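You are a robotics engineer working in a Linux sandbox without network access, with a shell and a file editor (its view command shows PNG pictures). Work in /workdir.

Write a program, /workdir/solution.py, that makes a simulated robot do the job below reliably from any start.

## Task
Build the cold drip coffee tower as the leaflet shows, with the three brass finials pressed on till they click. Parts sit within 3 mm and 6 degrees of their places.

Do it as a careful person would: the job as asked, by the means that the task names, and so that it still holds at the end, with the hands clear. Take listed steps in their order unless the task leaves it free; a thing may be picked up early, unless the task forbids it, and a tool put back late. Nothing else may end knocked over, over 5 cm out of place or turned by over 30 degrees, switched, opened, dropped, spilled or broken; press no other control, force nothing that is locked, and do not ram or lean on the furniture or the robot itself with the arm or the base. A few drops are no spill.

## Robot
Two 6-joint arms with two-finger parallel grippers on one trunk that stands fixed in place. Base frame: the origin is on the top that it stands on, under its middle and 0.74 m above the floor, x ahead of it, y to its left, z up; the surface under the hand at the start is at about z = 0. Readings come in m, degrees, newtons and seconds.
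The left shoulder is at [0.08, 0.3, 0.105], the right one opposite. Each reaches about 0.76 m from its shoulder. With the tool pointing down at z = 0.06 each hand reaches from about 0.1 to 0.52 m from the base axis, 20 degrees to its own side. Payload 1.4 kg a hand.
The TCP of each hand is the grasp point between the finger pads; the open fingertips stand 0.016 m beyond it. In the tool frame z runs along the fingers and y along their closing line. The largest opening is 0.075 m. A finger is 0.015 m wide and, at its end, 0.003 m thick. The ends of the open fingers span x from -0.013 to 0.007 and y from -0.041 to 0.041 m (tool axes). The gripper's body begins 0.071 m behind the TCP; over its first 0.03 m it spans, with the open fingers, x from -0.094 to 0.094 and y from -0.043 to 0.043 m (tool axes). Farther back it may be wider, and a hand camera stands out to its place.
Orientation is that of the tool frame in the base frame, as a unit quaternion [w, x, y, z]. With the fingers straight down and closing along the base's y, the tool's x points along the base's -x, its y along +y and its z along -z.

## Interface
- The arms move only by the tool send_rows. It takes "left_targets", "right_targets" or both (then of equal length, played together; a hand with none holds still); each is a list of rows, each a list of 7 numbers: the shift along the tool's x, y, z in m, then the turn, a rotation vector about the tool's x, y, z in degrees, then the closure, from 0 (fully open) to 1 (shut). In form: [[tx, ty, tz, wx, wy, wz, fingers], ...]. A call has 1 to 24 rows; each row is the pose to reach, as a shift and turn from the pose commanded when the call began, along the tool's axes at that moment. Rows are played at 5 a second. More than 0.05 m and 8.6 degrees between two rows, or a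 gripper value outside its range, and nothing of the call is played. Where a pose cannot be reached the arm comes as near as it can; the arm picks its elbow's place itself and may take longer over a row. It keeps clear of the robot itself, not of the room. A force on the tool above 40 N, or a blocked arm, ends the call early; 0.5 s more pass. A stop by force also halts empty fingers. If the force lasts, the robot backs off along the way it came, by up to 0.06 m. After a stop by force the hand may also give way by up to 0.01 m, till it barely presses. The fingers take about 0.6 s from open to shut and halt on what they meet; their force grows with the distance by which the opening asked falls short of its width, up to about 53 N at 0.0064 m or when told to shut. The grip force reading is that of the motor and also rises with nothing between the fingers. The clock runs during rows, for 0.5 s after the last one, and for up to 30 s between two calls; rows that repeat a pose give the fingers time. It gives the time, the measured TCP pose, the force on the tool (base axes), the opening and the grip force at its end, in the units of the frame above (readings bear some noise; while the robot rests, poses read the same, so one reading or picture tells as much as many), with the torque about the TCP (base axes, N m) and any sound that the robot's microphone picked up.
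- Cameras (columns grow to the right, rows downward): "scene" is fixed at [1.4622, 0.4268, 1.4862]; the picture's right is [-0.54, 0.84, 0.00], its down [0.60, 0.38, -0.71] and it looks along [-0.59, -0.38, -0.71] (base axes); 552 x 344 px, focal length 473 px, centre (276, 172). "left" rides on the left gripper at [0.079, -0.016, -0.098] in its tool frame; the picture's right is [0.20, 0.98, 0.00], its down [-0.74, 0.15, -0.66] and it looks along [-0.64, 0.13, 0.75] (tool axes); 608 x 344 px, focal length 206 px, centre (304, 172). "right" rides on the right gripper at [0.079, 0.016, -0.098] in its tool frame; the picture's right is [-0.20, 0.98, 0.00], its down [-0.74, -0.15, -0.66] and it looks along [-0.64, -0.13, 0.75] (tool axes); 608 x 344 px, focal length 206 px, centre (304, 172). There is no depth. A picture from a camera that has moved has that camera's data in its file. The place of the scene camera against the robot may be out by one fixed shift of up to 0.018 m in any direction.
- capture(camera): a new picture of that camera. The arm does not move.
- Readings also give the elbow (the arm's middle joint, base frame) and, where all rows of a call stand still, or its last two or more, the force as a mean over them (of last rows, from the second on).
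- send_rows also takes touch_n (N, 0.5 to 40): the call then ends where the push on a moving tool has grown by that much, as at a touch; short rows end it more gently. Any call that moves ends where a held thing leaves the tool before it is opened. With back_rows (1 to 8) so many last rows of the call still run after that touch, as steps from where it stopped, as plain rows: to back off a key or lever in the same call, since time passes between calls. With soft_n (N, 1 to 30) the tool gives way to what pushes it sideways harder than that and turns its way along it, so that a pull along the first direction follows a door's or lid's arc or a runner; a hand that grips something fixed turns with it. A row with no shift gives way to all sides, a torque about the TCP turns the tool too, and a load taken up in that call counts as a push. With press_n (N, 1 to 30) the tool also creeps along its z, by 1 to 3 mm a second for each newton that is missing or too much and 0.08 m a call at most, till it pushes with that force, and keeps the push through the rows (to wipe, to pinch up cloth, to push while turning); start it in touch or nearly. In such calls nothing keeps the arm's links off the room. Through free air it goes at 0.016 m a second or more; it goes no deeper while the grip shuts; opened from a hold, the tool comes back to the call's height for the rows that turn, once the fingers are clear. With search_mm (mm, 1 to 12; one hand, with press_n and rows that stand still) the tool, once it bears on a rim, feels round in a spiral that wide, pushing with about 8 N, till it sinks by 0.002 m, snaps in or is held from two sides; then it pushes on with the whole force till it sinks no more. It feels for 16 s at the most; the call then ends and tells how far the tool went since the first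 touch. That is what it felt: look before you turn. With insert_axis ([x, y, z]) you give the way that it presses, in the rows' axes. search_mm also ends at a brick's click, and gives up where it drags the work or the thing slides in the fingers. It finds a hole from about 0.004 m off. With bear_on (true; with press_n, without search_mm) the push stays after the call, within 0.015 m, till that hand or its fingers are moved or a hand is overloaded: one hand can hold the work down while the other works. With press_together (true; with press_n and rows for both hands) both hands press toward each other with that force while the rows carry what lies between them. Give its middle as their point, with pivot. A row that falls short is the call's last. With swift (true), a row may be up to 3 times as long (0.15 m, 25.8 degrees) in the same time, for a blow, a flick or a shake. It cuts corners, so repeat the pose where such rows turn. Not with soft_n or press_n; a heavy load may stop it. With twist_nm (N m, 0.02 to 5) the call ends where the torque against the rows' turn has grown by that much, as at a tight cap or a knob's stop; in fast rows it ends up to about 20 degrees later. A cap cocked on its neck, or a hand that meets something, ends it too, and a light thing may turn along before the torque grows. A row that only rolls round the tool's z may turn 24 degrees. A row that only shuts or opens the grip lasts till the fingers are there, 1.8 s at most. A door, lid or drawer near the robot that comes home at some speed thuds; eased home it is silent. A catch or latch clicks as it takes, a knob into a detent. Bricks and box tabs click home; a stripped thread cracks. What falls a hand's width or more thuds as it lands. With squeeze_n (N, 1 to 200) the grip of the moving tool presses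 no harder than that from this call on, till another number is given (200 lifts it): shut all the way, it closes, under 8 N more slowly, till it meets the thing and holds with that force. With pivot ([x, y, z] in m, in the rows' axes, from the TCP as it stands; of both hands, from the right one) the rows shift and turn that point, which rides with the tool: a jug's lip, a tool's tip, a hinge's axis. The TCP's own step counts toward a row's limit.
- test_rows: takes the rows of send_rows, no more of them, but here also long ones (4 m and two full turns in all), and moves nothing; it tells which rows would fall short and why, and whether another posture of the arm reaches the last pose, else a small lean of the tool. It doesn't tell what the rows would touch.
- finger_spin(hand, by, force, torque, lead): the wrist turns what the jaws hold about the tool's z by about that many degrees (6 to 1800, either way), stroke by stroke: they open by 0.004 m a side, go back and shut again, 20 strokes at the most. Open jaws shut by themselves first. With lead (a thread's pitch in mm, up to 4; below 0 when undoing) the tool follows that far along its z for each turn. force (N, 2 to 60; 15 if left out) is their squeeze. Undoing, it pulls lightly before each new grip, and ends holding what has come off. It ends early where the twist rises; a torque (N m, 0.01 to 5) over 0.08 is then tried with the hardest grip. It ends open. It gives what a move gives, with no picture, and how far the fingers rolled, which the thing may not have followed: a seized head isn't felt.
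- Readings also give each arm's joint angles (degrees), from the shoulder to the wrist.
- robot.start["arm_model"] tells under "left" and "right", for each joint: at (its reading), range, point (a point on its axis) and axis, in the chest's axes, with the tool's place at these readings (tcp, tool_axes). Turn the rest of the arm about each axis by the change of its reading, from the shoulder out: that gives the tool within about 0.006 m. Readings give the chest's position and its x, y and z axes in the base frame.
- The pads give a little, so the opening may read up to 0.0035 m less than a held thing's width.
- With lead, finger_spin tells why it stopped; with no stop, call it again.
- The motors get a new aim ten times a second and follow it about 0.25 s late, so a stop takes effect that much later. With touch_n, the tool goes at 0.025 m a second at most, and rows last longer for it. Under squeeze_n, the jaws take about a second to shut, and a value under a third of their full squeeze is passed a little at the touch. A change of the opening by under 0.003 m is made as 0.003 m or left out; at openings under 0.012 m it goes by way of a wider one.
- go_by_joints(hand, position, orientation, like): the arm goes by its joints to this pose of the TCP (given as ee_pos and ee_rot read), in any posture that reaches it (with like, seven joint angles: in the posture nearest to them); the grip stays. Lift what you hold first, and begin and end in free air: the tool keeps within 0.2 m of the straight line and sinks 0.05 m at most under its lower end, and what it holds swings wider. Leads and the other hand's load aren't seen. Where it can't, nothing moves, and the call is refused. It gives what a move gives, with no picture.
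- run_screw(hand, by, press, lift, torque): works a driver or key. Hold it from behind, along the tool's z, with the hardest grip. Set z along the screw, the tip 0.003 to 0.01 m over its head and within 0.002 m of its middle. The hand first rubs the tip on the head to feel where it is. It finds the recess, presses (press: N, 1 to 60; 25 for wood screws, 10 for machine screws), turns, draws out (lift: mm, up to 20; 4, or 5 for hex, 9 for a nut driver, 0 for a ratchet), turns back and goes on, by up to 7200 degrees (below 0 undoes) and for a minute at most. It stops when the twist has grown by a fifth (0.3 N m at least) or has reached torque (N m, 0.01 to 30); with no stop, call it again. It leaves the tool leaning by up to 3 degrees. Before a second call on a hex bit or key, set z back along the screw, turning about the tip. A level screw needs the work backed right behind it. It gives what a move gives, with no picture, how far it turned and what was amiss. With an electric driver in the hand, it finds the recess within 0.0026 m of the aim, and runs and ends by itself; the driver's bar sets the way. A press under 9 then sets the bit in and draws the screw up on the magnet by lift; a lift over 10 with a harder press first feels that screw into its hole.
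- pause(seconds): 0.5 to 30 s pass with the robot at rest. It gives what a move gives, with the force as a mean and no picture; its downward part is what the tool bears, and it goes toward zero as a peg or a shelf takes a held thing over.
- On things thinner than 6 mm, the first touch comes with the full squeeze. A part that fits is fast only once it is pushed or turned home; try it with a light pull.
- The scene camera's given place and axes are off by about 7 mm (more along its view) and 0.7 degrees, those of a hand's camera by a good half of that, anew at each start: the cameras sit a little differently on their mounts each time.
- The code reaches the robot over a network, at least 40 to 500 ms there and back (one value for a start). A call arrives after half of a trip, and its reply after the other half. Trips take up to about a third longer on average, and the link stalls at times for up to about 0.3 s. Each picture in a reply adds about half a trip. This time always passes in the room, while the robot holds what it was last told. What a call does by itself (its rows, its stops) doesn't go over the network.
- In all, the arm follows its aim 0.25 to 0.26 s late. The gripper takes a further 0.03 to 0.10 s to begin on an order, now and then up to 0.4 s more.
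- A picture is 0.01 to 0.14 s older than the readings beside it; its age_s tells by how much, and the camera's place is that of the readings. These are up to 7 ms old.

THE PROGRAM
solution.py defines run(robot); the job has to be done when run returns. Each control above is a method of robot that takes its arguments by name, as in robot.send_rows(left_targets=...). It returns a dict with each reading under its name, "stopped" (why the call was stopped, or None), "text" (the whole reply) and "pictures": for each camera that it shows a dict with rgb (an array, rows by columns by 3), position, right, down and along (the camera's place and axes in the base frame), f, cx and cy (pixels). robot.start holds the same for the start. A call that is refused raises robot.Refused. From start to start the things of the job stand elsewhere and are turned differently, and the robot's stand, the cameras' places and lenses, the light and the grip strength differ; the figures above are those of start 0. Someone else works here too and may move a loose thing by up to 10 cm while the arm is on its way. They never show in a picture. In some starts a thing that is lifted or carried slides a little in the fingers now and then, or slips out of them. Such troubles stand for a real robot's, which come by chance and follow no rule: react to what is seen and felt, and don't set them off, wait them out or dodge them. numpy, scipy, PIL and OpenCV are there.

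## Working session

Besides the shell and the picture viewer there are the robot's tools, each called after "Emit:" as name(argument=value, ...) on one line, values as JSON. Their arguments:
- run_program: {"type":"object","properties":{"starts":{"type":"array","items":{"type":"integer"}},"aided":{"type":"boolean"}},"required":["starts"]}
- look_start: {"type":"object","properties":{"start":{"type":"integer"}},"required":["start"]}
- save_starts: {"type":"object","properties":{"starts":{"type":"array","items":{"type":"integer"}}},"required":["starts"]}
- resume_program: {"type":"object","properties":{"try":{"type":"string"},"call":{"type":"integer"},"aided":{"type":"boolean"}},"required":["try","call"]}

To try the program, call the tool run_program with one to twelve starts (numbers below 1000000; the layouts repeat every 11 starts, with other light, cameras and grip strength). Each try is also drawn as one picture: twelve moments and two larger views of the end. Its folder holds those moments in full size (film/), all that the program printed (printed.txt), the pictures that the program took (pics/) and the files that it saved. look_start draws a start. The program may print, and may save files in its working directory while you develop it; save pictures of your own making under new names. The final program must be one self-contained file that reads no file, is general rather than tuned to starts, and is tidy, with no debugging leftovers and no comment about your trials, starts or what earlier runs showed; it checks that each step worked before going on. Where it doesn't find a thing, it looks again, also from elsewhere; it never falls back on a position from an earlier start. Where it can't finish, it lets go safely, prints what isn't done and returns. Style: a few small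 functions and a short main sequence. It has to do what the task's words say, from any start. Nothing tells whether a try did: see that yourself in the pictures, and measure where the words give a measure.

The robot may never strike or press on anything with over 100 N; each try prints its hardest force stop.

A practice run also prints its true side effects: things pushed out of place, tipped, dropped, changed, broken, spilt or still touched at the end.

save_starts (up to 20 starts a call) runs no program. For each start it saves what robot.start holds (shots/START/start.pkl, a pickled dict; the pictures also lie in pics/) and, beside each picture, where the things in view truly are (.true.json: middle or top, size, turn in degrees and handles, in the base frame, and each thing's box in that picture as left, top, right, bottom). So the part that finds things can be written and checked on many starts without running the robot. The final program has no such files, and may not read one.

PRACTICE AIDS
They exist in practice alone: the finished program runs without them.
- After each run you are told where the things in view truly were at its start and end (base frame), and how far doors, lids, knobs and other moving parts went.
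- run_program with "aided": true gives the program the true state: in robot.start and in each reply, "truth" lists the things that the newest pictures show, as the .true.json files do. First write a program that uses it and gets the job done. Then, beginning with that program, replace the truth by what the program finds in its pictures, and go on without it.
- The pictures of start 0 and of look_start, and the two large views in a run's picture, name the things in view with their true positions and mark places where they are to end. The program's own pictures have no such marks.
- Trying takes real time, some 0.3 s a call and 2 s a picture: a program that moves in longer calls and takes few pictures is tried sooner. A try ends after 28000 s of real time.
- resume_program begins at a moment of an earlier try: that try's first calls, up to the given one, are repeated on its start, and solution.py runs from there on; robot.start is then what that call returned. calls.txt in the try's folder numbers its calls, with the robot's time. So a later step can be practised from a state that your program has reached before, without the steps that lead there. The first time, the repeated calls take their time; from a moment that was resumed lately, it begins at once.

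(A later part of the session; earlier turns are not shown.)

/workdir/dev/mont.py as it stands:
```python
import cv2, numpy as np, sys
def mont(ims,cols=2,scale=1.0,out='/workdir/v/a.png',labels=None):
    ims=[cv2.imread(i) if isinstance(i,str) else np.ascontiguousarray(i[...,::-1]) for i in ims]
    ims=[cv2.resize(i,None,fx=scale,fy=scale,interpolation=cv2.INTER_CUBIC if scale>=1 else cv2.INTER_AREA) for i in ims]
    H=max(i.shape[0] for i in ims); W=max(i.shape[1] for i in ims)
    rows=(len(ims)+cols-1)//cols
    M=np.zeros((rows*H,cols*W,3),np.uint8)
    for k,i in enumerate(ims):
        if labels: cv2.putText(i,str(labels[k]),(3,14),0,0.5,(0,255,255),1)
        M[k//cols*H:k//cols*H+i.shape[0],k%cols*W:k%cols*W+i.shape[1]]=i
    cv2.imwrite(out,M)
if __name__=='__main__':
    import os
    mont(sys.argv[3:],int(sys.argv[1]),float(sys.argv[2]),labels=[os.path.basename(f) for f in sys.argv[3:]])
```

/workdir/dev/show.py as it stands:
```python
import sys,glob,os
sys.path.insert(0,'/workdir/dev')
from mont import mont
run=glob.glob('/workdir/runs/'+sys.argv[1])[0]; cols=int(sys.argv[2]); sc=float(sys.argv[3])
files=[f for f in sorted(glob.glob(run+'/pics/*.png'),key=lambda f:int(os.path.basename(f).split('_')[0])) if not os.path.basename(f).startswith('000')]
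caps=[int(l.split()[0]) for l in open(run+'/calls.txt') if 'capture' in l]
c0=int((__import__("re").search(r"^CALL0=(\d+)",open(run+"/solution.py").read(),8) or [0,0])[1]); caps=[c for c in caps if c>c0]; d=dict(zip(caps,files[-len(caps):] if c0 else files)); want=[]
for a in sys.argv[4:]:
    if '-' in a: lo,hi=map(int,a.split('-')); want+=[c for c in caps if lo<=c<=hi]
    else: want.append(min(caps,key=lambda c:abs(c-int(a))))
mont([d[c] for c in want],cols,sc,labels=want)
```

```bash
cd /workdir; cat /tmp/q9.py; python3 /tmp/q9.py 072_start166 0 795 895 | cut -c1-250
```

```text
import sys; sys.path.insert(0,'/workdir/dev')
from lib import *
from lib import _restore
def J(r,h='right'): return np.array(r[h+'_joint angles'])[[0,1,3,4,5,6]]
run,c0,lo,hi=sys.argv[1],*map(int,sys.argv[2:5])
L=pickle.load(open(f'runs/{run}/log.pkl','rb')); a=None
for c in range(lo,hi+1):
    name,kw,r=L[c-c0]
    f=glob.glob(f'runs/{run}/snap/{c:03d}_*.pkl')
    if f:
        a=_restore(pickle.load(open(f[0],'rb'))).arms['right']; C=forward('right',a.command)[6]
    if 'right_targets' not in kw or a is None: continue
    T=np.array([C@from_twist(np.r_[x[:3],np.radians(x[3:6])]) for x in kw['right_targets']]); C=T[-1]
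    a.read(r); cmd=inverse('right',T[-1]); real=a.physical(a.true_joints)
    print(c,len(T),'cmd',cmd.round(1),'read',a.joints,'real',real.round(1),'oh',round(1000*overhang(a.joints)),round(1000*overhang(a.true_joints)),round(1000*overhang(real)),(a.pose[:3,3]*1000).round(0),r['right_ft_force'],'SHORT' if 'short' in r['text'] else '')
798 16 cmd [-43.7 -30.5  62.7  59.8  19.2 -12.3] read [-46.  -30.5  63.1  60.   16.6 -12. ] real [-28.3 -31.7  71.4  53.9  34.3  -3.8] oh 41 37 65 [ 264. -256.  502.] [0.0, -0.5, -0.7] 
799 2 cmd [-42.1 -29.   61.   62.1  21.  -14. ] read [-43.5 -28.6  60.4  64.   20.2 -14.7] real [-27.8 -30.1  69.1  57.3  35.9  -5.9] oh 45 40 69 [ 267. -260.  499.] [0.1, 0.6, 1.5] 
800 1 cmd [-42.9 -29.8  62.2  60.6  19.7 -13.1] read [-43.9 -29.4  61.6  62.3  18.8 -14. ] real [-27.8 -30.7  70.1  55.8  34.9  -5.4] oh 44 39 68 [ 266. -257.  500.] [-1.3, -1.4, -3.4] 
806 2 cmd [-45.8 -31.8  65.9  56.5  18.9  -9.1] read [-47.  -31.8  66.1  57.2  17.4  -9.3] real [-29.6 -32.6  74.2  51.9  34.9  -1.8] oh 43 40 69 [ 269. -263.  496.] [-0.2, -0.3, 1.9] 
807 1 cmd [-45.1 -31.2  64.9  57.   20.1  -9.5] read [-45.5 -32.   66.3  56.3  20.   -8.6] real [-28.7 -32.5  74.   52.1  36.9  -1.9] oh 43 39 69 [ 270. -264.  496.] [-0.4, -0.3, -3.2] 
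808 1 cmd [-46.1 -30.8  64.2  57.9  18.7 -10.2] read [-46.4 -31.1  64.8  58.7  18.5 -10.3] real [-29.3 -32.   73.2  53.2  35.7  -2.5] oh 44 40 70 [ 269. -264.  496.] [0.2, 0.1, -2.1] 
815 10 cmd [-47.  -35.2  69.5  51.3  18.7  -6.8] read [-49.2 -35.7  70.5  50.6  16.4  -6.2] real [-25.5 -36.1  77.4  48.7  40.   -2.6] oh 30 25 55 [ 262. -257.  498.] [-0.8, -1.2, -3.4] 
816 2 cmd [-46.  -34.6  68.6  52.6  20.   -7.6] read [-46.7 -35.1  69.1  53.4  19.2  -8.3] real [-24.1 -35.7  76.6  50.3  41.8  -3.6] oh 29 23 54 [ 262. -256.  496.] [-1.6, -0.4, -1.3] 
817 1 cmd [-47.1 -34.7  69.5  51.3  19.2  -6.5] read [-49.  -35.3  70.8  49.9  17.4  -5.4] real [-27.2 -35.6  77.5  48.2  39.2  -1.7] oh 35 29 59 [ 266. -262.  498.] [0.6, 0.1, -4.8] 
824 5 cmd [-46.5 -39.9  80.   40.9  20.7   1.1] read [-47.4 -40.1  80.9  39.9  20.    2.1] real [-27.1 -39.6  86.2  41.3  40.6   2.3] oh 38 31 62 [ 270. -264.  483.] [0.0, 0.0, -0.3] 
827 10 cmd [-47.7 -44.8  89.4  37.8  18.9  -0.9] read [-48.  -44.9  90.1  38.9  18.9  -1.3] real [-27.2 -44.8  96.1  38.3  39.6   0.4] oh 39 31 62 [ 268. -263.  449.] [1.0, 1.1, 1.2] 
830 9 cmd [-49.  -51.1 100.   29.8  18.5   2.9] read [-50.9 -51.1 100.5  26.5  16.5   5.6] real [-26.9 -49.7 104.6  31.3  40.1   2.1] oh 33 28 58 [ 267. -261.  434.] [0.5, -0.4, 0.5] 
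833 3 cmd [-50.9 -51.1 100.5  26.5  16.5   5.6] read [-51.4 -51.3 100.8  25.1  16.3   6.4] real [-27.6 -50.  104.6  31.3  39.7   1.6] oh 33 27 56 [ 266. -262.  435.] [0.9, -0.8, 0.8] 
834 2 cmd [-49.2 -49.9  98.   29.1  18.9   4.3] read [-50.8 -50.6  99.6  27.4  17.5   6.1] real [-27.5 -49.5 103.9  32.2  40.4   2.6] oh 33 28 57 [ 266. -263.  435.] [1.2, 0.2, -4.1] 
835 1 cmd [-48.2 -49.9  97.1  29.3  19.9   3.4] read [-50.  -49.7  97.3  29.8  18.    3.7] real [-26.3 -48.8 101.8  33.8  41.4   0.9] oh 31 26 55 [ 265. -261.  440.] [0.0, -0.9, -1.5] 
838 19 cmd [-50.2 -36.8  73.8  42.6  18.6   2. ] read [-51.7 -37.1  74.2  42.1  17.    2.2] real [-27.9 -37.1  79.5  45.4  40.5   0.5] oh 33 26 56 [ 265. -265.  500.] [0.8, 0.5, 0.7] 
839 2 cmd [-48.7 -36.4  72.9  45.2  20.2   0.9] read [-48.1 -36.2  71.5  45.3  20.8  -1.5] real [-24.8 -36.5  77.6  47.1  43.8  -2.1] oh 30 22 53 [ 265. -264.  503.] [0.4, 0.4, 5.7] 
840 3 cmd [-48.7 -36.4  72.9  45.2  20.2   0.9] read [-48.7 -36.6  73.3  45.8  20.3   0.5] real [-26.8 -37.   79.7  46.5  42.    1. ] oh 34 27 57 [ 266. -265.  495.] [0.6, 0.7, -0.1] 
841 1 cmd [-49.9 -36.4  72.9  44.3  18.7   1.3] read [-52.9 -37.5  76.   40.7  15.6   4.4] real [-30.1 -37.4  81.1  44.1  38.1   2.8] oh 38 31 60 [ 267. -267.  496.] [-0.4, -1.1, -3.5] 
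848 4 cmd [-48.1 -37.7  74.5  45.4  22.    1.5] read [-51.7 -38.5  74.8  43.3  18.3   1.5] real [-21.5 -38.8  79.8  46.7  48.9  -1.6] oh 25 13 44 [ 260. -262.  499.] [-1.4, -1.8, 1.5] 
849 3 cmd [-47.9 -37.9  76.2  43.   22.3   3.7] read [-48.9 -38.2  77.   42.7  21.7   4.1] real [-26.7 -38.7  82.6  44.4  44.1   2.9] oh 37 26 55 [ 267. -269.  491.] [2.1, 1.4, 0.3] 
850 3 cmd [-49.  -38.1  75.5  42.5  21.    3.2] read [-48.8 -38.3  76.4  41.7  21.2   4. ] real [-25.4 -38.6  81.6  44.5  44.7   1.9] oh 33 22 52 [ 265. -265.  496.] [-0.7, -0.4, -1.3] 
857 8 cmd [-51.2 -40.1  76.9  39.2  19.6   4.6] read [-52.2 -40.4  77.9  37.   18.6   6.6] real [-22.4 -39.8  82.1  43.9  48.2   1.6] oh 22 15 45 [ 261. -262.  498.] [0.1, 0.1, -0.6] 
858 1 cmd [-50.8 -40.2  76.8  40.2  20.2   3.8] read [-52.7 -40.9  78.1  34.6  18.1   6.6] real [-20.  -39.9  81.4  43.8  50.4  -0.7] oh 18 12 42 [ 259. -260.  503.] [0.2, -0.8, 2.1] 
859 3 cmd [-50.8 -40.2  76.8  40.2  20.2   3.8] read [-52.7 -40.9  78.1  34.7  18.1   6.4] real [-20.  -39.9  81.4  43.8  50.4  -0.8] oh 18 12 42 [ 260. -260.  503.] [0.0, -0.5, 0.3] 
860 7 cmd [-50.  -39.4  76.7  43.6  21.2   3.1] read [-52.4 -40.8  77.2  39.2  19.    3.8] real [-18.2 -40.3  81.8  45.3  53.   -0.9] oh 16 9 40 [ 258. -260.  498.] [-0.5, 0.1, 2.1] 
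861 3 cmd [-50.  -39.4  76.7  43.6  21.2   3.1] read [-52.4 -40.8  77.2  39.2  19.    3.8] real [-18.2 -40.3  81.8  45.3  53.   -0.9] oh 16 9 40 [ 258. -260.  498.] [-0.5, 0.6, 2.1] 
868 17 cmd [-44.4 -37.1  78.7  44.4  20.3   0.4] read [-44.4 -37.2  78.9  44.9  20.7   0.3] real [-29.7 -37.8  86.   43.7  35.8   2.6] oh 52 45 75 [ 274. -265.  472.] [-1.0, -1.1, 1.2] 
871 2 cmd [-44.4 -37.2  78.9  44.9  20.7   0.3] read [-44.3 -37.1  78.6  45.9  21.2  -0.3] real [-29.3 -37.9  85.9  44.4  36.4   2.3] oh 52 44 73 [ 273. -265.  471.] [-0.1, -0.7, -0.5] 
872 1 cmd [-44.4 -35.8  76.5  45.9  20.7   0.3] read [-44.3 -35.9  76.7  46.7  21.2  -0.2] real [-29.6 -36.8  84.   45.2  36.1   2.4] oh 54 45 75 [ 274. -266.  476.] [-0.2, -0.6, -1.2] 
873 24 cmd [-36.7 -36.1  74.8  51.7  26.9 -10.8] read [-38.  -36.1  75.   52.2  25.7 -10.3] real [-24.2 -37.3  83.   49.3  39.7  -6.5] oh 46 36 67 [ 269. -257.  470.] [-0.5, -1.2, 0.5] 
874 24 cmd [-22.8 -37.   74.5  54.4  39.6 -18.7] read [-20.9 -37.4  74.4  53.8  41.2 -18. ] real [-14.  -38.1  81.9  52.4  48.2 -15.9] oh 33 24 57 [ 263. -245.  467.] [0.1, 2.1, -0.3] 
875 24 cmd [  2.8 -38.1  75.1  55.   64.2 -23.4] read [  0.9 -38.5  74.8  53.7  61.2 -22.8] real [ -5.6 -38.9  81.8  53.8  54.9 -22.7] oh 26 17 50 [ 258. -237.  465.] [-0.9, -0.3, 1.8] 
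876 24 cmd [ 23.3 -38.3  75.5  55.6  84.  -24.9] read [ 24.9 -38.7  75.3  53.3  85.1 -24.3] real [  2.8 -39.2  82.   54.1  63.2 -26. ] oh 27 18 49 [ 257. -233.  463.] [-0.7, 1.0, 2.9] 
877 24 cmd [ 52.7 -37.6  75.4  58.4 112.4 -25.7] read [ 52.5 -37.9  74.9  55.2 111.2 -25.5] real [ 14.9 -39.2  81.7  55.7  74.  -30. ] oh 31 22 48 [ 253. -223.  459.] [0.9, 1.4, 0.3] 
878 24 cmd [ 72.2 -35.5  74.4  63.9 130.6 -25.3] read [ 71.4 -35.8  74.1  59.6 128.8 -25.7] real [ 31.3 -38.7  81.7  58.   89.4 -34. ] oh 44 33 51 [ 249. -212.  450.] [1.2, 0.3, 2.9] 
879 24 cmd [ 82.9 -32.7  73.2  70.5 139.7 -24.3] read [ 83.3 -33.3  73.2  65.8 139.1 -25.1] real [ 46.7 -38.1  82.2  60.6 103.8 -37.6] oh 57 46 56 [ 243. -202.  439.] [0.5, 1.0, 2.6] 
880 24 cmd [ 89.3 -29.6  72.1  77.3 144.5 -23.1] read [ 89.8 -29.6  71.7  76.5 145.3 -23.9] real [ 59.4 -36.7  82.8  65.8 117.8 -42.2] oh 74 61 65 [ 239. -200.  423.] [2.3, 0.1, -1.2] 
881 24 cmd [ 93.4 -26.4  71.5  83.5 146.9 -22.1] read [ 93.4 -26.8  71.3  82.8 148.1 -23.6] real [ 68.1 -35.   83.2  69.3 126.8 -44.5] oh 89 76 77 [ 237. -194.  414.] [1.4, -1.1, 2.0] 
882 24 cmd [ 96.4 -23.4  71.4  87.9 148.1 -21.6] read [ 96.2 -24.1  71.7  87.4 150.3 -23.4] real [ 75.7 -32.7  83.9  72.5 134.6 -45.5] oh 105 95 93 [ 233. -184.  407.] [1.0, -1.9, 2.3] 
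883 24 cmd [ 98.6 -20.5  71.8  87.9 148.6 -21.5] read [ 98.7 -21.   71.9  87.7 150.8 -23.2] real [ 81.9 -29.5  83.7  74.  138.8 -43.7] oh 127 116 112 [ 226. -162.  402.] [1.0, -0.3, 1.9] 
884 24 cmd [100.4 -17.8  72.6  87.9 148.5 -21.8] read [100.3 -18.1  73.1  87.6 148.1 -22. ] real [ 86.3 -26.   83.9  76.8 139.1 -39.9] oh 149 139 132 [ 215. -139.  386.] [2.6, -1.0, -3.1] 
885 24 cmd [101.8 -15.2  73.8  87.9 148.3 -22.6] read [101.6 -15.4  74.3  87.6 148.  -23.1] real [ 89.4 -23.1  84.7  77.9 140.9 -39.8] oh 170 159 151 [ 209. -122.  376.] [-0.2, -0.9, -1.3] 
886 1 cmd [101.8 -15.2  73.8  87.9 148.3 -22.6] read [101.6 -15.4  74.2  87.6 148.  -23.1] real [ 89.4 -23.1  84.6  77.9 140.9 -39.8] oh 169 159 151 [ 209. -122.  376.] [-0.1, -0.3, -0.9] 
887 17 cmd [111.9 -22.4  82.1  87.9 158.2 -16.2] read [111.9 -22.3  82.4  88.1 157.3 -15.9] real [ 97.5 -33.1  94.8  70.7 148.4 -40.7] oh 141 130 118 [ 197. -139.  378.] [0.0, -0.5, -0.8] 
888 6 cmd [110.3 -21.3  81.2  87.9 157.5 -18.5] read [110.5 -21.1  81.3  88.5 156.8 -17.3] real [ 96.5 -31.6  93.6  71.8 148.4 -41.3] oh 146 135 123 [ 199. -138.  380.] [0.6, -0.3, -1.8] 
895 10 cmd [110.2 -19.8  68.8  85.4 157.5 -18.5] read [109.9 -19.8  69.1  85.4 156.7 -18.5] real [ 94.1 -30.1  82.4  70.1 144.8 -39.9] oh 130 119 107 [ 201. -139.  423.] [0.3, 0.9, -3.5] 
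```

```bash
cd /workdir; python3 dev/show.py 072_start166 4 0.75 822 823 825 826 828 829 831 832 842 843 846 847 862 863 869 870
```

```text
(no output)
```

View /workdir/v/a.png

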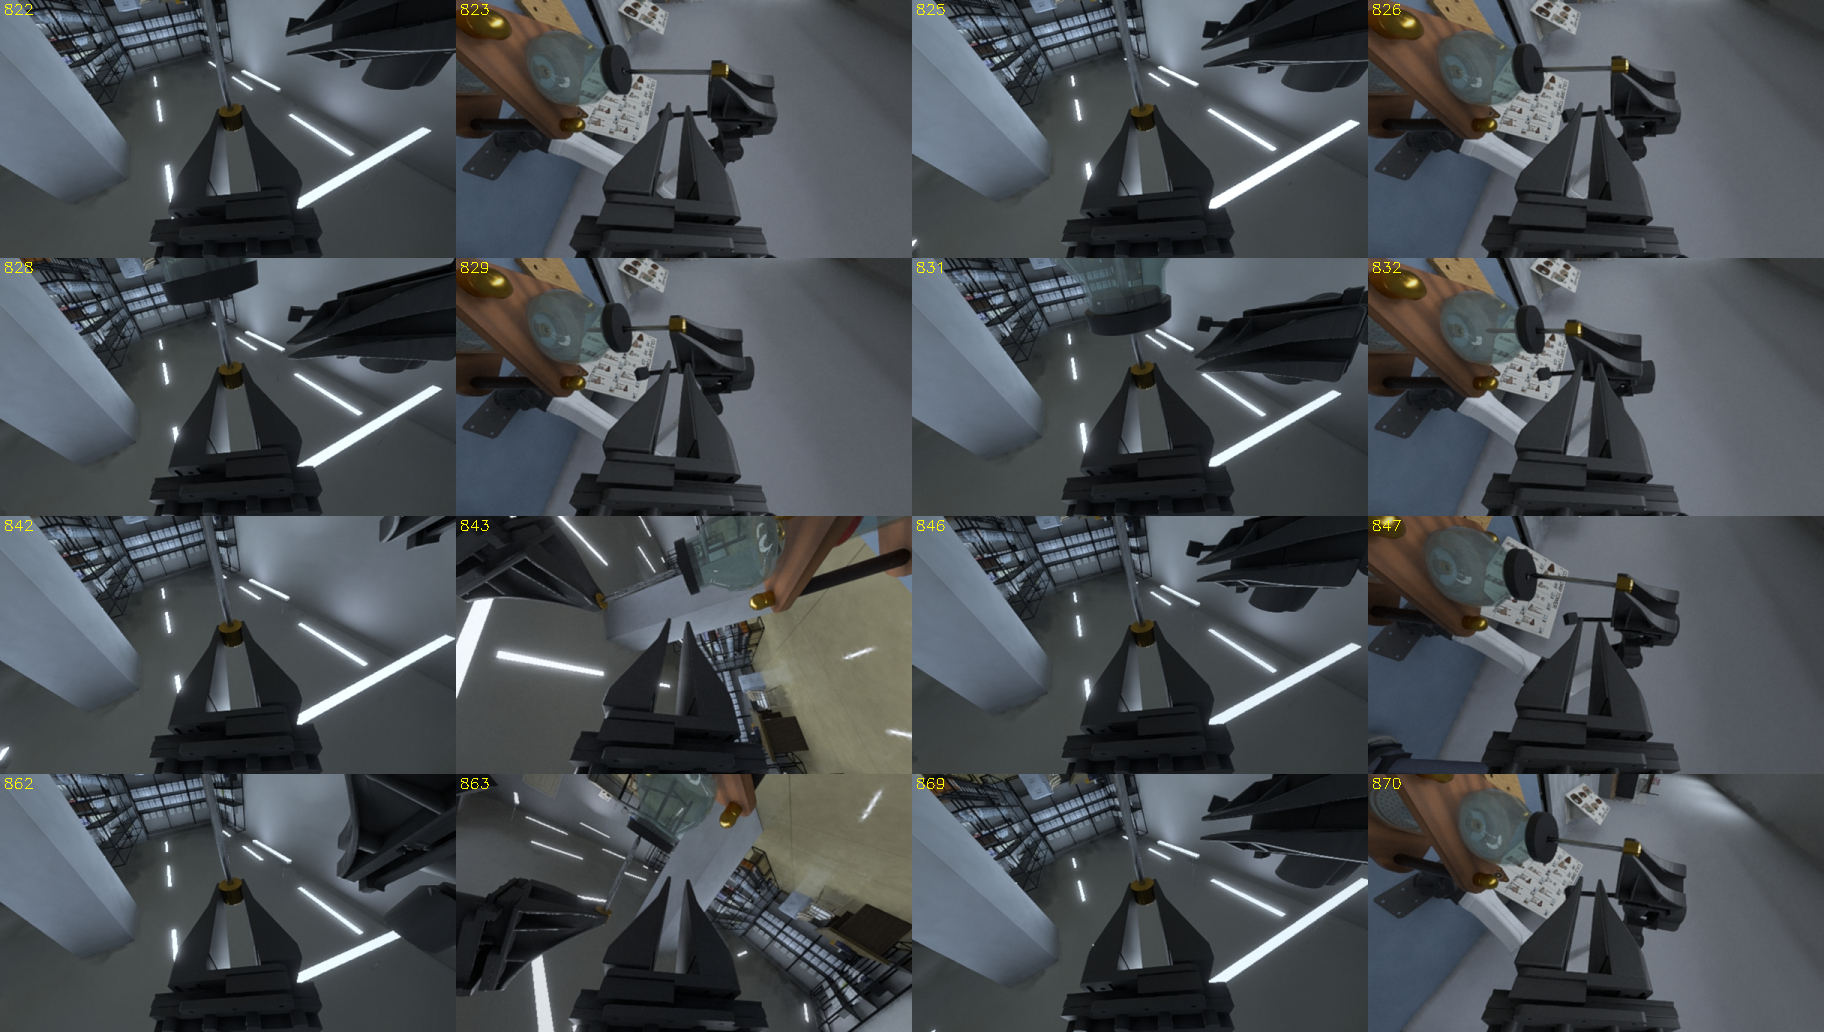

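```bash
cd /workdir; python3 /tmp/q9.py 072_start126 0 128 245 | cut -c1-250 | head -50; python3 dev/show.py 072_start126 3 0.8 133 145 164 179 194 225 
```

```text
130 2 cmd [  7.6 -21.7 117.2  60.6  92.5   2.4] read [  7.6 -21.9 117.3  60.7  92.5   2.5] real [  7.3 -19.5 116.2  62.7  93.1   5.8] oh 201 197 208 [ 285. -276.  144.] [-0.5, -0.2, -0.7] 
131 24 cmd [123.1 -47.8 130.1  55.   97.   26.7] read [122.2 -48.2 130.2  55.2  96.2  26. ] real [116.1 -49.7 131.3  59.   94.   24.3] oh 108 104 99 [ -23. -146.  159.] [1.9, -0.2, -0.4] 
132 8 cmd [123.5 -36.4 142.6  56.5 103.2  43.4] read [123.1 -36.1 142.5  56.  102.8  42.9] real [118.  -37.9 143.9  58.9 103.2  41.1] oh 139 134 129 [   2. -171.   60.] [0.8, -1.1, -0.3] 
134 3 cmd [123.5 -36.9 146.8  51.9 102.8  43.8] read [123.7 -36.9 146.2  51.  103.2  44.2] real [118.5 -38.7 147.7  53.9 103.3  42.3] oh 137 133 128 [  -2. -167.   47.] [-2.2, 0.6, 2.0] 
135 3 cmd [123.5 -36.9 146.8  51.9 102.8  43.8] read [123.8 -36.9 146.2  50.9 103.3  44.2] real [118.6 -38.7 147.7  53.8 103.4  42.3] oh 138 133 128 [  -2. -166.   47.] [0.3, 0.8, 1.6] 
136 2 cmd [122.6 -36.  147.4  52.9 102.1  42.8] read [123.1 -36.4 146.5  50.5 102.5  43.4] real [117.9 -38.2 147.9  53.4 102.7  41.6] oh 139 134 129 [  -1. -167.   44.] [-1.9, 1.1, 4.2] 
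137 3 cmd [122.6 -36.  147.4  52.9 102.1  42.8] read [123.2 -36.4 146.5  50.5 102.5  43.4] real [118.  -38.2 147.9  53.4 102.7  41.6] oh 139 134 129 [  -2. -167.   44.] [-1.2, 2.1, 3.2] 
138 1 cmd [122.5 -35.9 147.7  54.  102.4  42.7] read [123.1 -36.1 146.6  50.3 102.5  43.3] real [117.9 -37.8 148.   53.2 102.7  41.5] oh 139 135 130 [  -1. -167.   43.] [-2.7, 1.7, 3.5] SHORT
139 2 cmd [122.5 -35.9 147.7  54.  102.4  42.7] read [123.1 -36.1 146.6  50.3 102.4  43.3] real [117.9 -37.8 148.   53.2 102.6  41.5] oh 139 135 130 [  -2. -167.   43.] [-1.3, 0.9, 3.8] 
140 6 cmd [122.4 -36.3 142.8  58.6 102.4  42.6] read [122.4 -36.2 142.8  55.9 102.1  42.5] real [117.2 -37.9 144.2  58.8 102.4  40.7] oh 138 134 129 [   3. -172.   59.] [-0.8, 1.1, -0.6] 
142 2 cmd [122.4 -36.3 142.8  58.6 102.4  42.6] read [122.3 -36.2 142.8  55.9 102.1  42.5] real [117.1 -37.9 144.2  58.8 102.4  40.7] oh 138 134 129 [   3. -172.   59.] [-0.3, 0.3, -1.1] 
144 1 cmd [123.1 -36.7 142.4  59.3 102.9  43.4] read [122.3 -36.5 142.5  56.2 102.1  42.5] real [117.1 -38.2 143.9  59.1 102.4  40.7] oh 138 133 128 [   3. -172.   61.] [1.3, 0.0, -1.2] 
146 3 cmd [123.9 -37.1 146.9  52.1 103.   44.2] read [124.3 -37.7 146.2  51.3 103.4  44.5] real [118.9 -39.2 148.   53.8 103.9  42.2] oh 135 131 126 [  -1. -167.   46.] [0.4, 0.1, 2.3] 
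147 3 cmd [123.9 -37.1 146.9  52.1 103.   44.2] read [124.3 -37.7 146.2  51.4 103.4  44.5] real [118.9 -39.2 148.   53.9 103.9  42.2] oh 135 131 126 [  -0. -167.   46.] [0.7, 2.0, 3.3] 
148 1 cmd [122.6 -35.9 147.3  53.  102.   43. ] read [123.2 -36.6 146.1  51.3 102.3  43.7] real [117.8 -38.  147.9  53.8 102.9  41.5] oh 138 133 129 [   0. -168.   44.] [-1.8, 0.3, 2.7] 
149 3 cmd [122.6 -35.9 147.3  53.  102.   43. ] read [123.2 -36.6 146.1  51.3 102.3  43.7] real [117.8 -38.  147.9  53.8 102.9  41.5] oh 138 133 129 [   0. -168.   44.] [-1.8, 1.4, 3.3] 
150 1 cmd [122.5 -36.5 147.9  53.7 102.5  42.8] read [122.7 -36.9 146.2  51.2 101.8  43.4] real [117.3 -38.3 147.9  53.7 102.3  41.2] oh 137 133 129 [  -0. -168.   44.] [-2.0, 2.8, 4.3] SHORT
151 2 cmd [122.5 -36.5 147.9  53.7 102.5  42.8] read [122.7 -36.9 146.2  51.1 101.8  43.3] real [117.3 -38.3 147.9  53.6 102.3  41.1] oh 137 133 129 [  -0. -167.   44.] [-1.4, 1.0, 3.4] 
152 6 cmd [122.5 -36.5 143.   58.3 102.5  42.8] read [122.5 -36.3 143.   55.7 101.8  42.9] real [117.2 -37.7 144.7  58.2 102.5  40.8] oh 138 133 129 [   3. -172.   56.] [-0.6, 0.9, -1.0] 
154 2 cmd [122.5 -36.5 143.   58.3 102.5  42.8] read [122.5 -36.3 143.   55.7 101.8  42.9] real [117.2 -37.7 144.7  58.2 102.5  40.8] oh 138 133 129 [   3. -172.   56.] [-0.2, 1.0, -0.9] 
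156 1 cmd [123.1 -37.4 142.1  59.7 103.2  43.3] read [122.6 -37.3 142.6  56.4 102.3  42.9] real [117.2 -38.7 144.3  58.9 102.9  40.7] oh 135 131 127 [   4. -172.   60.] [1.1, 0.8, -0.4] 
158 3 cmd [124.1 -36.5 146.5  52.5 103.2  44.2] read [123.6 -37.2 145.6  52.2 102.9  43.7] real [117.2 -37.9 147.5  53.9 103.3  40.4] oh 136 132 130 [   3. -166.   46.] [-0.4, 1.8, 2.9] 
159 3 cmd [124.1 -36.5 146.5  52.5 103.2  44.2] read [123.6 -37.2 145.6  52.2 102.9  43.7] real [117.2 -37.9 147.5  53.9 103.3  40.4] oh 136 132 130 [   3. -166.   46.] [-0.8, 1.8, 2.0] 
160 1 cmd [124.1 -36.3 147.6  52.5 103.2  44.3] read [123.8 -36.8 146.2  51.3 103.2  43.8] real [117.5 -37.5 148.1  52.9 103.6  40.6] oh 137 133 131 [   3. -165.   42.] [-1.1, 1.4, 3.3] 
161 3 cmd [124.1 -36.3 147.6  52.5 103.2  44.3] read [123.9 -36.8 146.2  51.3 103.2  43.8] real [117.6 -37.5 148.1  53.  103.6  40.6] oh 137 133 131 [   2. -165.   42.] [-1.3, 1.4, 4.3] 
162 1 cmd [123.7 -36.7 148.   53.6 102.7  44.3] read [124.2 -37.  146.4  51.  103.2  44.1] real [117.8 -37.7 148.3  52.7 103.6  40.8] oh 137 132 130 [   1. -165.   42.] [-1.2, 2.3, 5.2] 
163 3 cmd [123.7 -36.7 148.   53.6 102.7  44.3] read [124.  -37.  146.4  51.  103.2  44.1] real [117.6 -37.7 148.3  52.7 103.6  40.8] oh 137 132 130 [   2. -165.   42.] [-1.7, 2.7, 3.8] 
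165 2 cmd [123.6 -36.  149.   53.9 102.   44.2] read [124.  -37.  146.4  51.  103.2  44.1] real [117.2 -37.6 148.4  52.5 103.3  40.5] oh 137 132 131 [   2. -165.   41.] [-1.5, 1.9, 4.0] SHORT
166 2 cmd [123.6 -36.  149.   53.9 102.   44.2] read [124.  -37.  146.5  51.  103.2  44.1] real [117.2 -37.6 148.5  52.5 103.3  40.5] oh 137 132 130 [   2. -165.   41.] [-1.0, 2.4, 4.2] 
167 5 cmd [123.2 -36.4 144.1  58.4 102.   43.9] read [123.7 -37.2 143.1  56.  102.9  44.3] real [116.9 -37.8 145.1  57.6 103.2  40.7] oh 135 131 129 [   5. -170.   55.] [-0.6, 0.8, -1.0] 
169 2 cmd [123.2 -36.4 144.1  58.4 102.   43.9] read [123.7 -37.2 143.1  56.  102.9  44.3] real [116.9 -37.8 145.1  57.6 103.2  40.7] oh 135 131 129 [   5. -170.   55.] [-1.0, 2.3, -1.3] 
171 1 cmd [123.3 -36.3 143.2  59.4 101.6  43.4] read [123.7 -37.1 142.6  56.6 102.9  44.2] real [117.  -37.7 144.6  58.2 103.2  40.6] oh 136 131 129 [   5. -170.   57.] [0.1, 0.4, -0.4] 
173 3 cmd [123.7 -36.9 146.6  52.4 102.4  43.4] read [123.8 -37.1 146.1  51.3 102.7  43.6] real [116.2 -37.3 147.8  52.4 102.9  39.1] oh 137 132 132 [   3. -162.   43.] [-0.2, 0.8, 2.1] 
174 3 cmd [123.7 -36.9 146.6  52.4 102.4  43.4] read [123.7 -37.1 146.1  51.3 102.6  43.6] real [116.1 -37.3 147.8  52.4 102.8  39.1] oh 137 132 132 [   3. -162.   43.] [-0.4, 0.4, 0.8] 
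175 1 cmd [123.7 -36.8 147.2  53.5 102.7  43.8] read [123.8 -37.1 146.3  51.1 102.7  43.7] real [116.2 -37.3 148.   52.2 102.9  39.2] oh 137 132 132 [   3. -162.   43.] [-0.5, 0.6, 2.2] 
176 3 cmd [123.7 -36.8 147.2  53.5 102.7  43.8] read [123.8 -37.1 146.3  51.1 102.6  43.6] real [116.2 -37.3 148.   52.2 102.8  39.1] oh 137 132 132 [   3. -162.   43.] [-0.6, 1.6, 3.6] 
177 1 cmd [123.6 -36.6 147.5  54.6 102.9  43.9] read [123.7 -37.  146.4  51.  102.7  43.9] real [116.1 -37.2 148.1  52.1 102.9  39.4] oh 137 132 132 [   3. -162.   42.] [-3.0, 0.6, 2.5] 
178 3 cmd [123.6 -36.6 147.5  54.6 102.9  43.9] read [123.7 -37.  146.4  51.  102.8  43.9] real [116.1 -37.2 148.1  52.1 103.   39.4] oh 137 132 132 [   4. -162.   42.] [-2.4, 0.6, 3.5] 
180 2 cmd [124.1 -36.4 148.6  55.  102.9  44.1] read [123.7 -37.  146.4  51.  102.8  43.9] real [116.  -37.  148.2  51.9 102.8  39.4] oh 137 132 133 [   3. -162.   41.] [-2.2, 1.1, 4.1] SHORT
181 2 cmd [124.1 -36.4 148.6  55.  102.9  44.1] read [123.7 -37.  146.5  51.  102.8  43.9] real [116.  -37.  148.3  51.9 102.8  39.4] oh 137 132 133 [   4. -162.   41.] [-1.6, 1.7, 3.7] 
182 6 cmd [124.  -36.7 143.6  59.5 102.9  44. ] read [123.9 -37.2 142.8  56.5 102.9  44.1] real [116.2 -37.4 144.7  57.5 103.1  39.6] oh 135 131 131 [   6. -168.   56.] [0.0, 1.2, -1.8] 
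184 2 cmd [124.  -36.7 143.6  59.5 102.9  44. ] read [123.9 -37.2 142.8  56.5 102.9  44.1] real [116.2 -37.4 144.7  57.5 103.1  39.6] oh 135 131 131 [   6. -168.   56.] [-0.1, 0.2, -0.5] 
186 1 cmd [123.9 -36.7 143.1  60.2 102.7  43.8] read [124.  -37.4 142.4  57.  103.   44.1] real [116.3 -37.6 144.3  58.  103.2  39.6] oh 135 130 130 [   7. -168.   59.] [0.0, -0.4, -1.5] 
188 3 cmd [123.8 -37.2 147.1  52.  103.1  43.9] read [123.1 -37.5 146.2  51.3 102.9  43.4] real [114.5 -37.1 147.8  51.9 102.6  38. ] oh 136 131 133 [   6. -159.   44.] [-2.6, 0.2, 2.9] 
189 3 cmd [123.8 -37.2 147.1  52.  103.1  43.9] read [123.2 -37.5 146.2  51.3 102.9  43.4] real [114.6 -37.1 147.8  51.9 102.6  38. ] oh 136 131 133 [   6. -159.   44.] [-0.3, 0.2, 1.4] 
190 1 cmd [124.8 -37.1 147.7  53.2 103.3  44.9] read [124.4 -37.5 146.4  51.3 103.7  44. ] real [115.8 -37.3 148.   51.8 103.4  38.5] oh 136 131 133 [   5. -160.   43.] [-0.9, 2.2, 3.8] 
191 3 cmd [124.8 -37.1 147.7  53.2 103.3  44.9] read [124.3 -37.5 146.4  51.3 103.7  44. ] real [115.7 -37.3 148.   51.8 103.4  38.5] oh 136 131 133 [   6. -160.   43.] [-0.9, 3.1, 3.8] 
192 1 cmd [124.3 -37.  148.2  54.1 102.6  45. ] read [124.4 -37.4 146.5  51.3 103.7  44.2] real [115.8 -37.2 148.1  51.8 103.4  38.7] oh 136 131 133 [   6. -160.   42.] [-1.4, 2.2, 5.1] 
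193 3 cmd [124.3 -37.  148.2  54.1 102.6  45. ] read [124.4 -37.4 146.5  51.3 103.7  44.2] real [115.8 -37.2 148.1  51.8 103.4  38.7] oh 136 131 133 [   6. -160.   42.] [-1.4, 2.5, 5.0] 
195 2 cmd [124.2 -36.4 149.3  54.  101.7  45.2] read [124.4 -37.4 146.5  51.2 103.7  44.2] real [115.4 -36.7 148.   51.7 103.   38.4] oh 136 131 134 [   6. -160.   42.] [-0.8, 2.0, 5.6] SHORT
```

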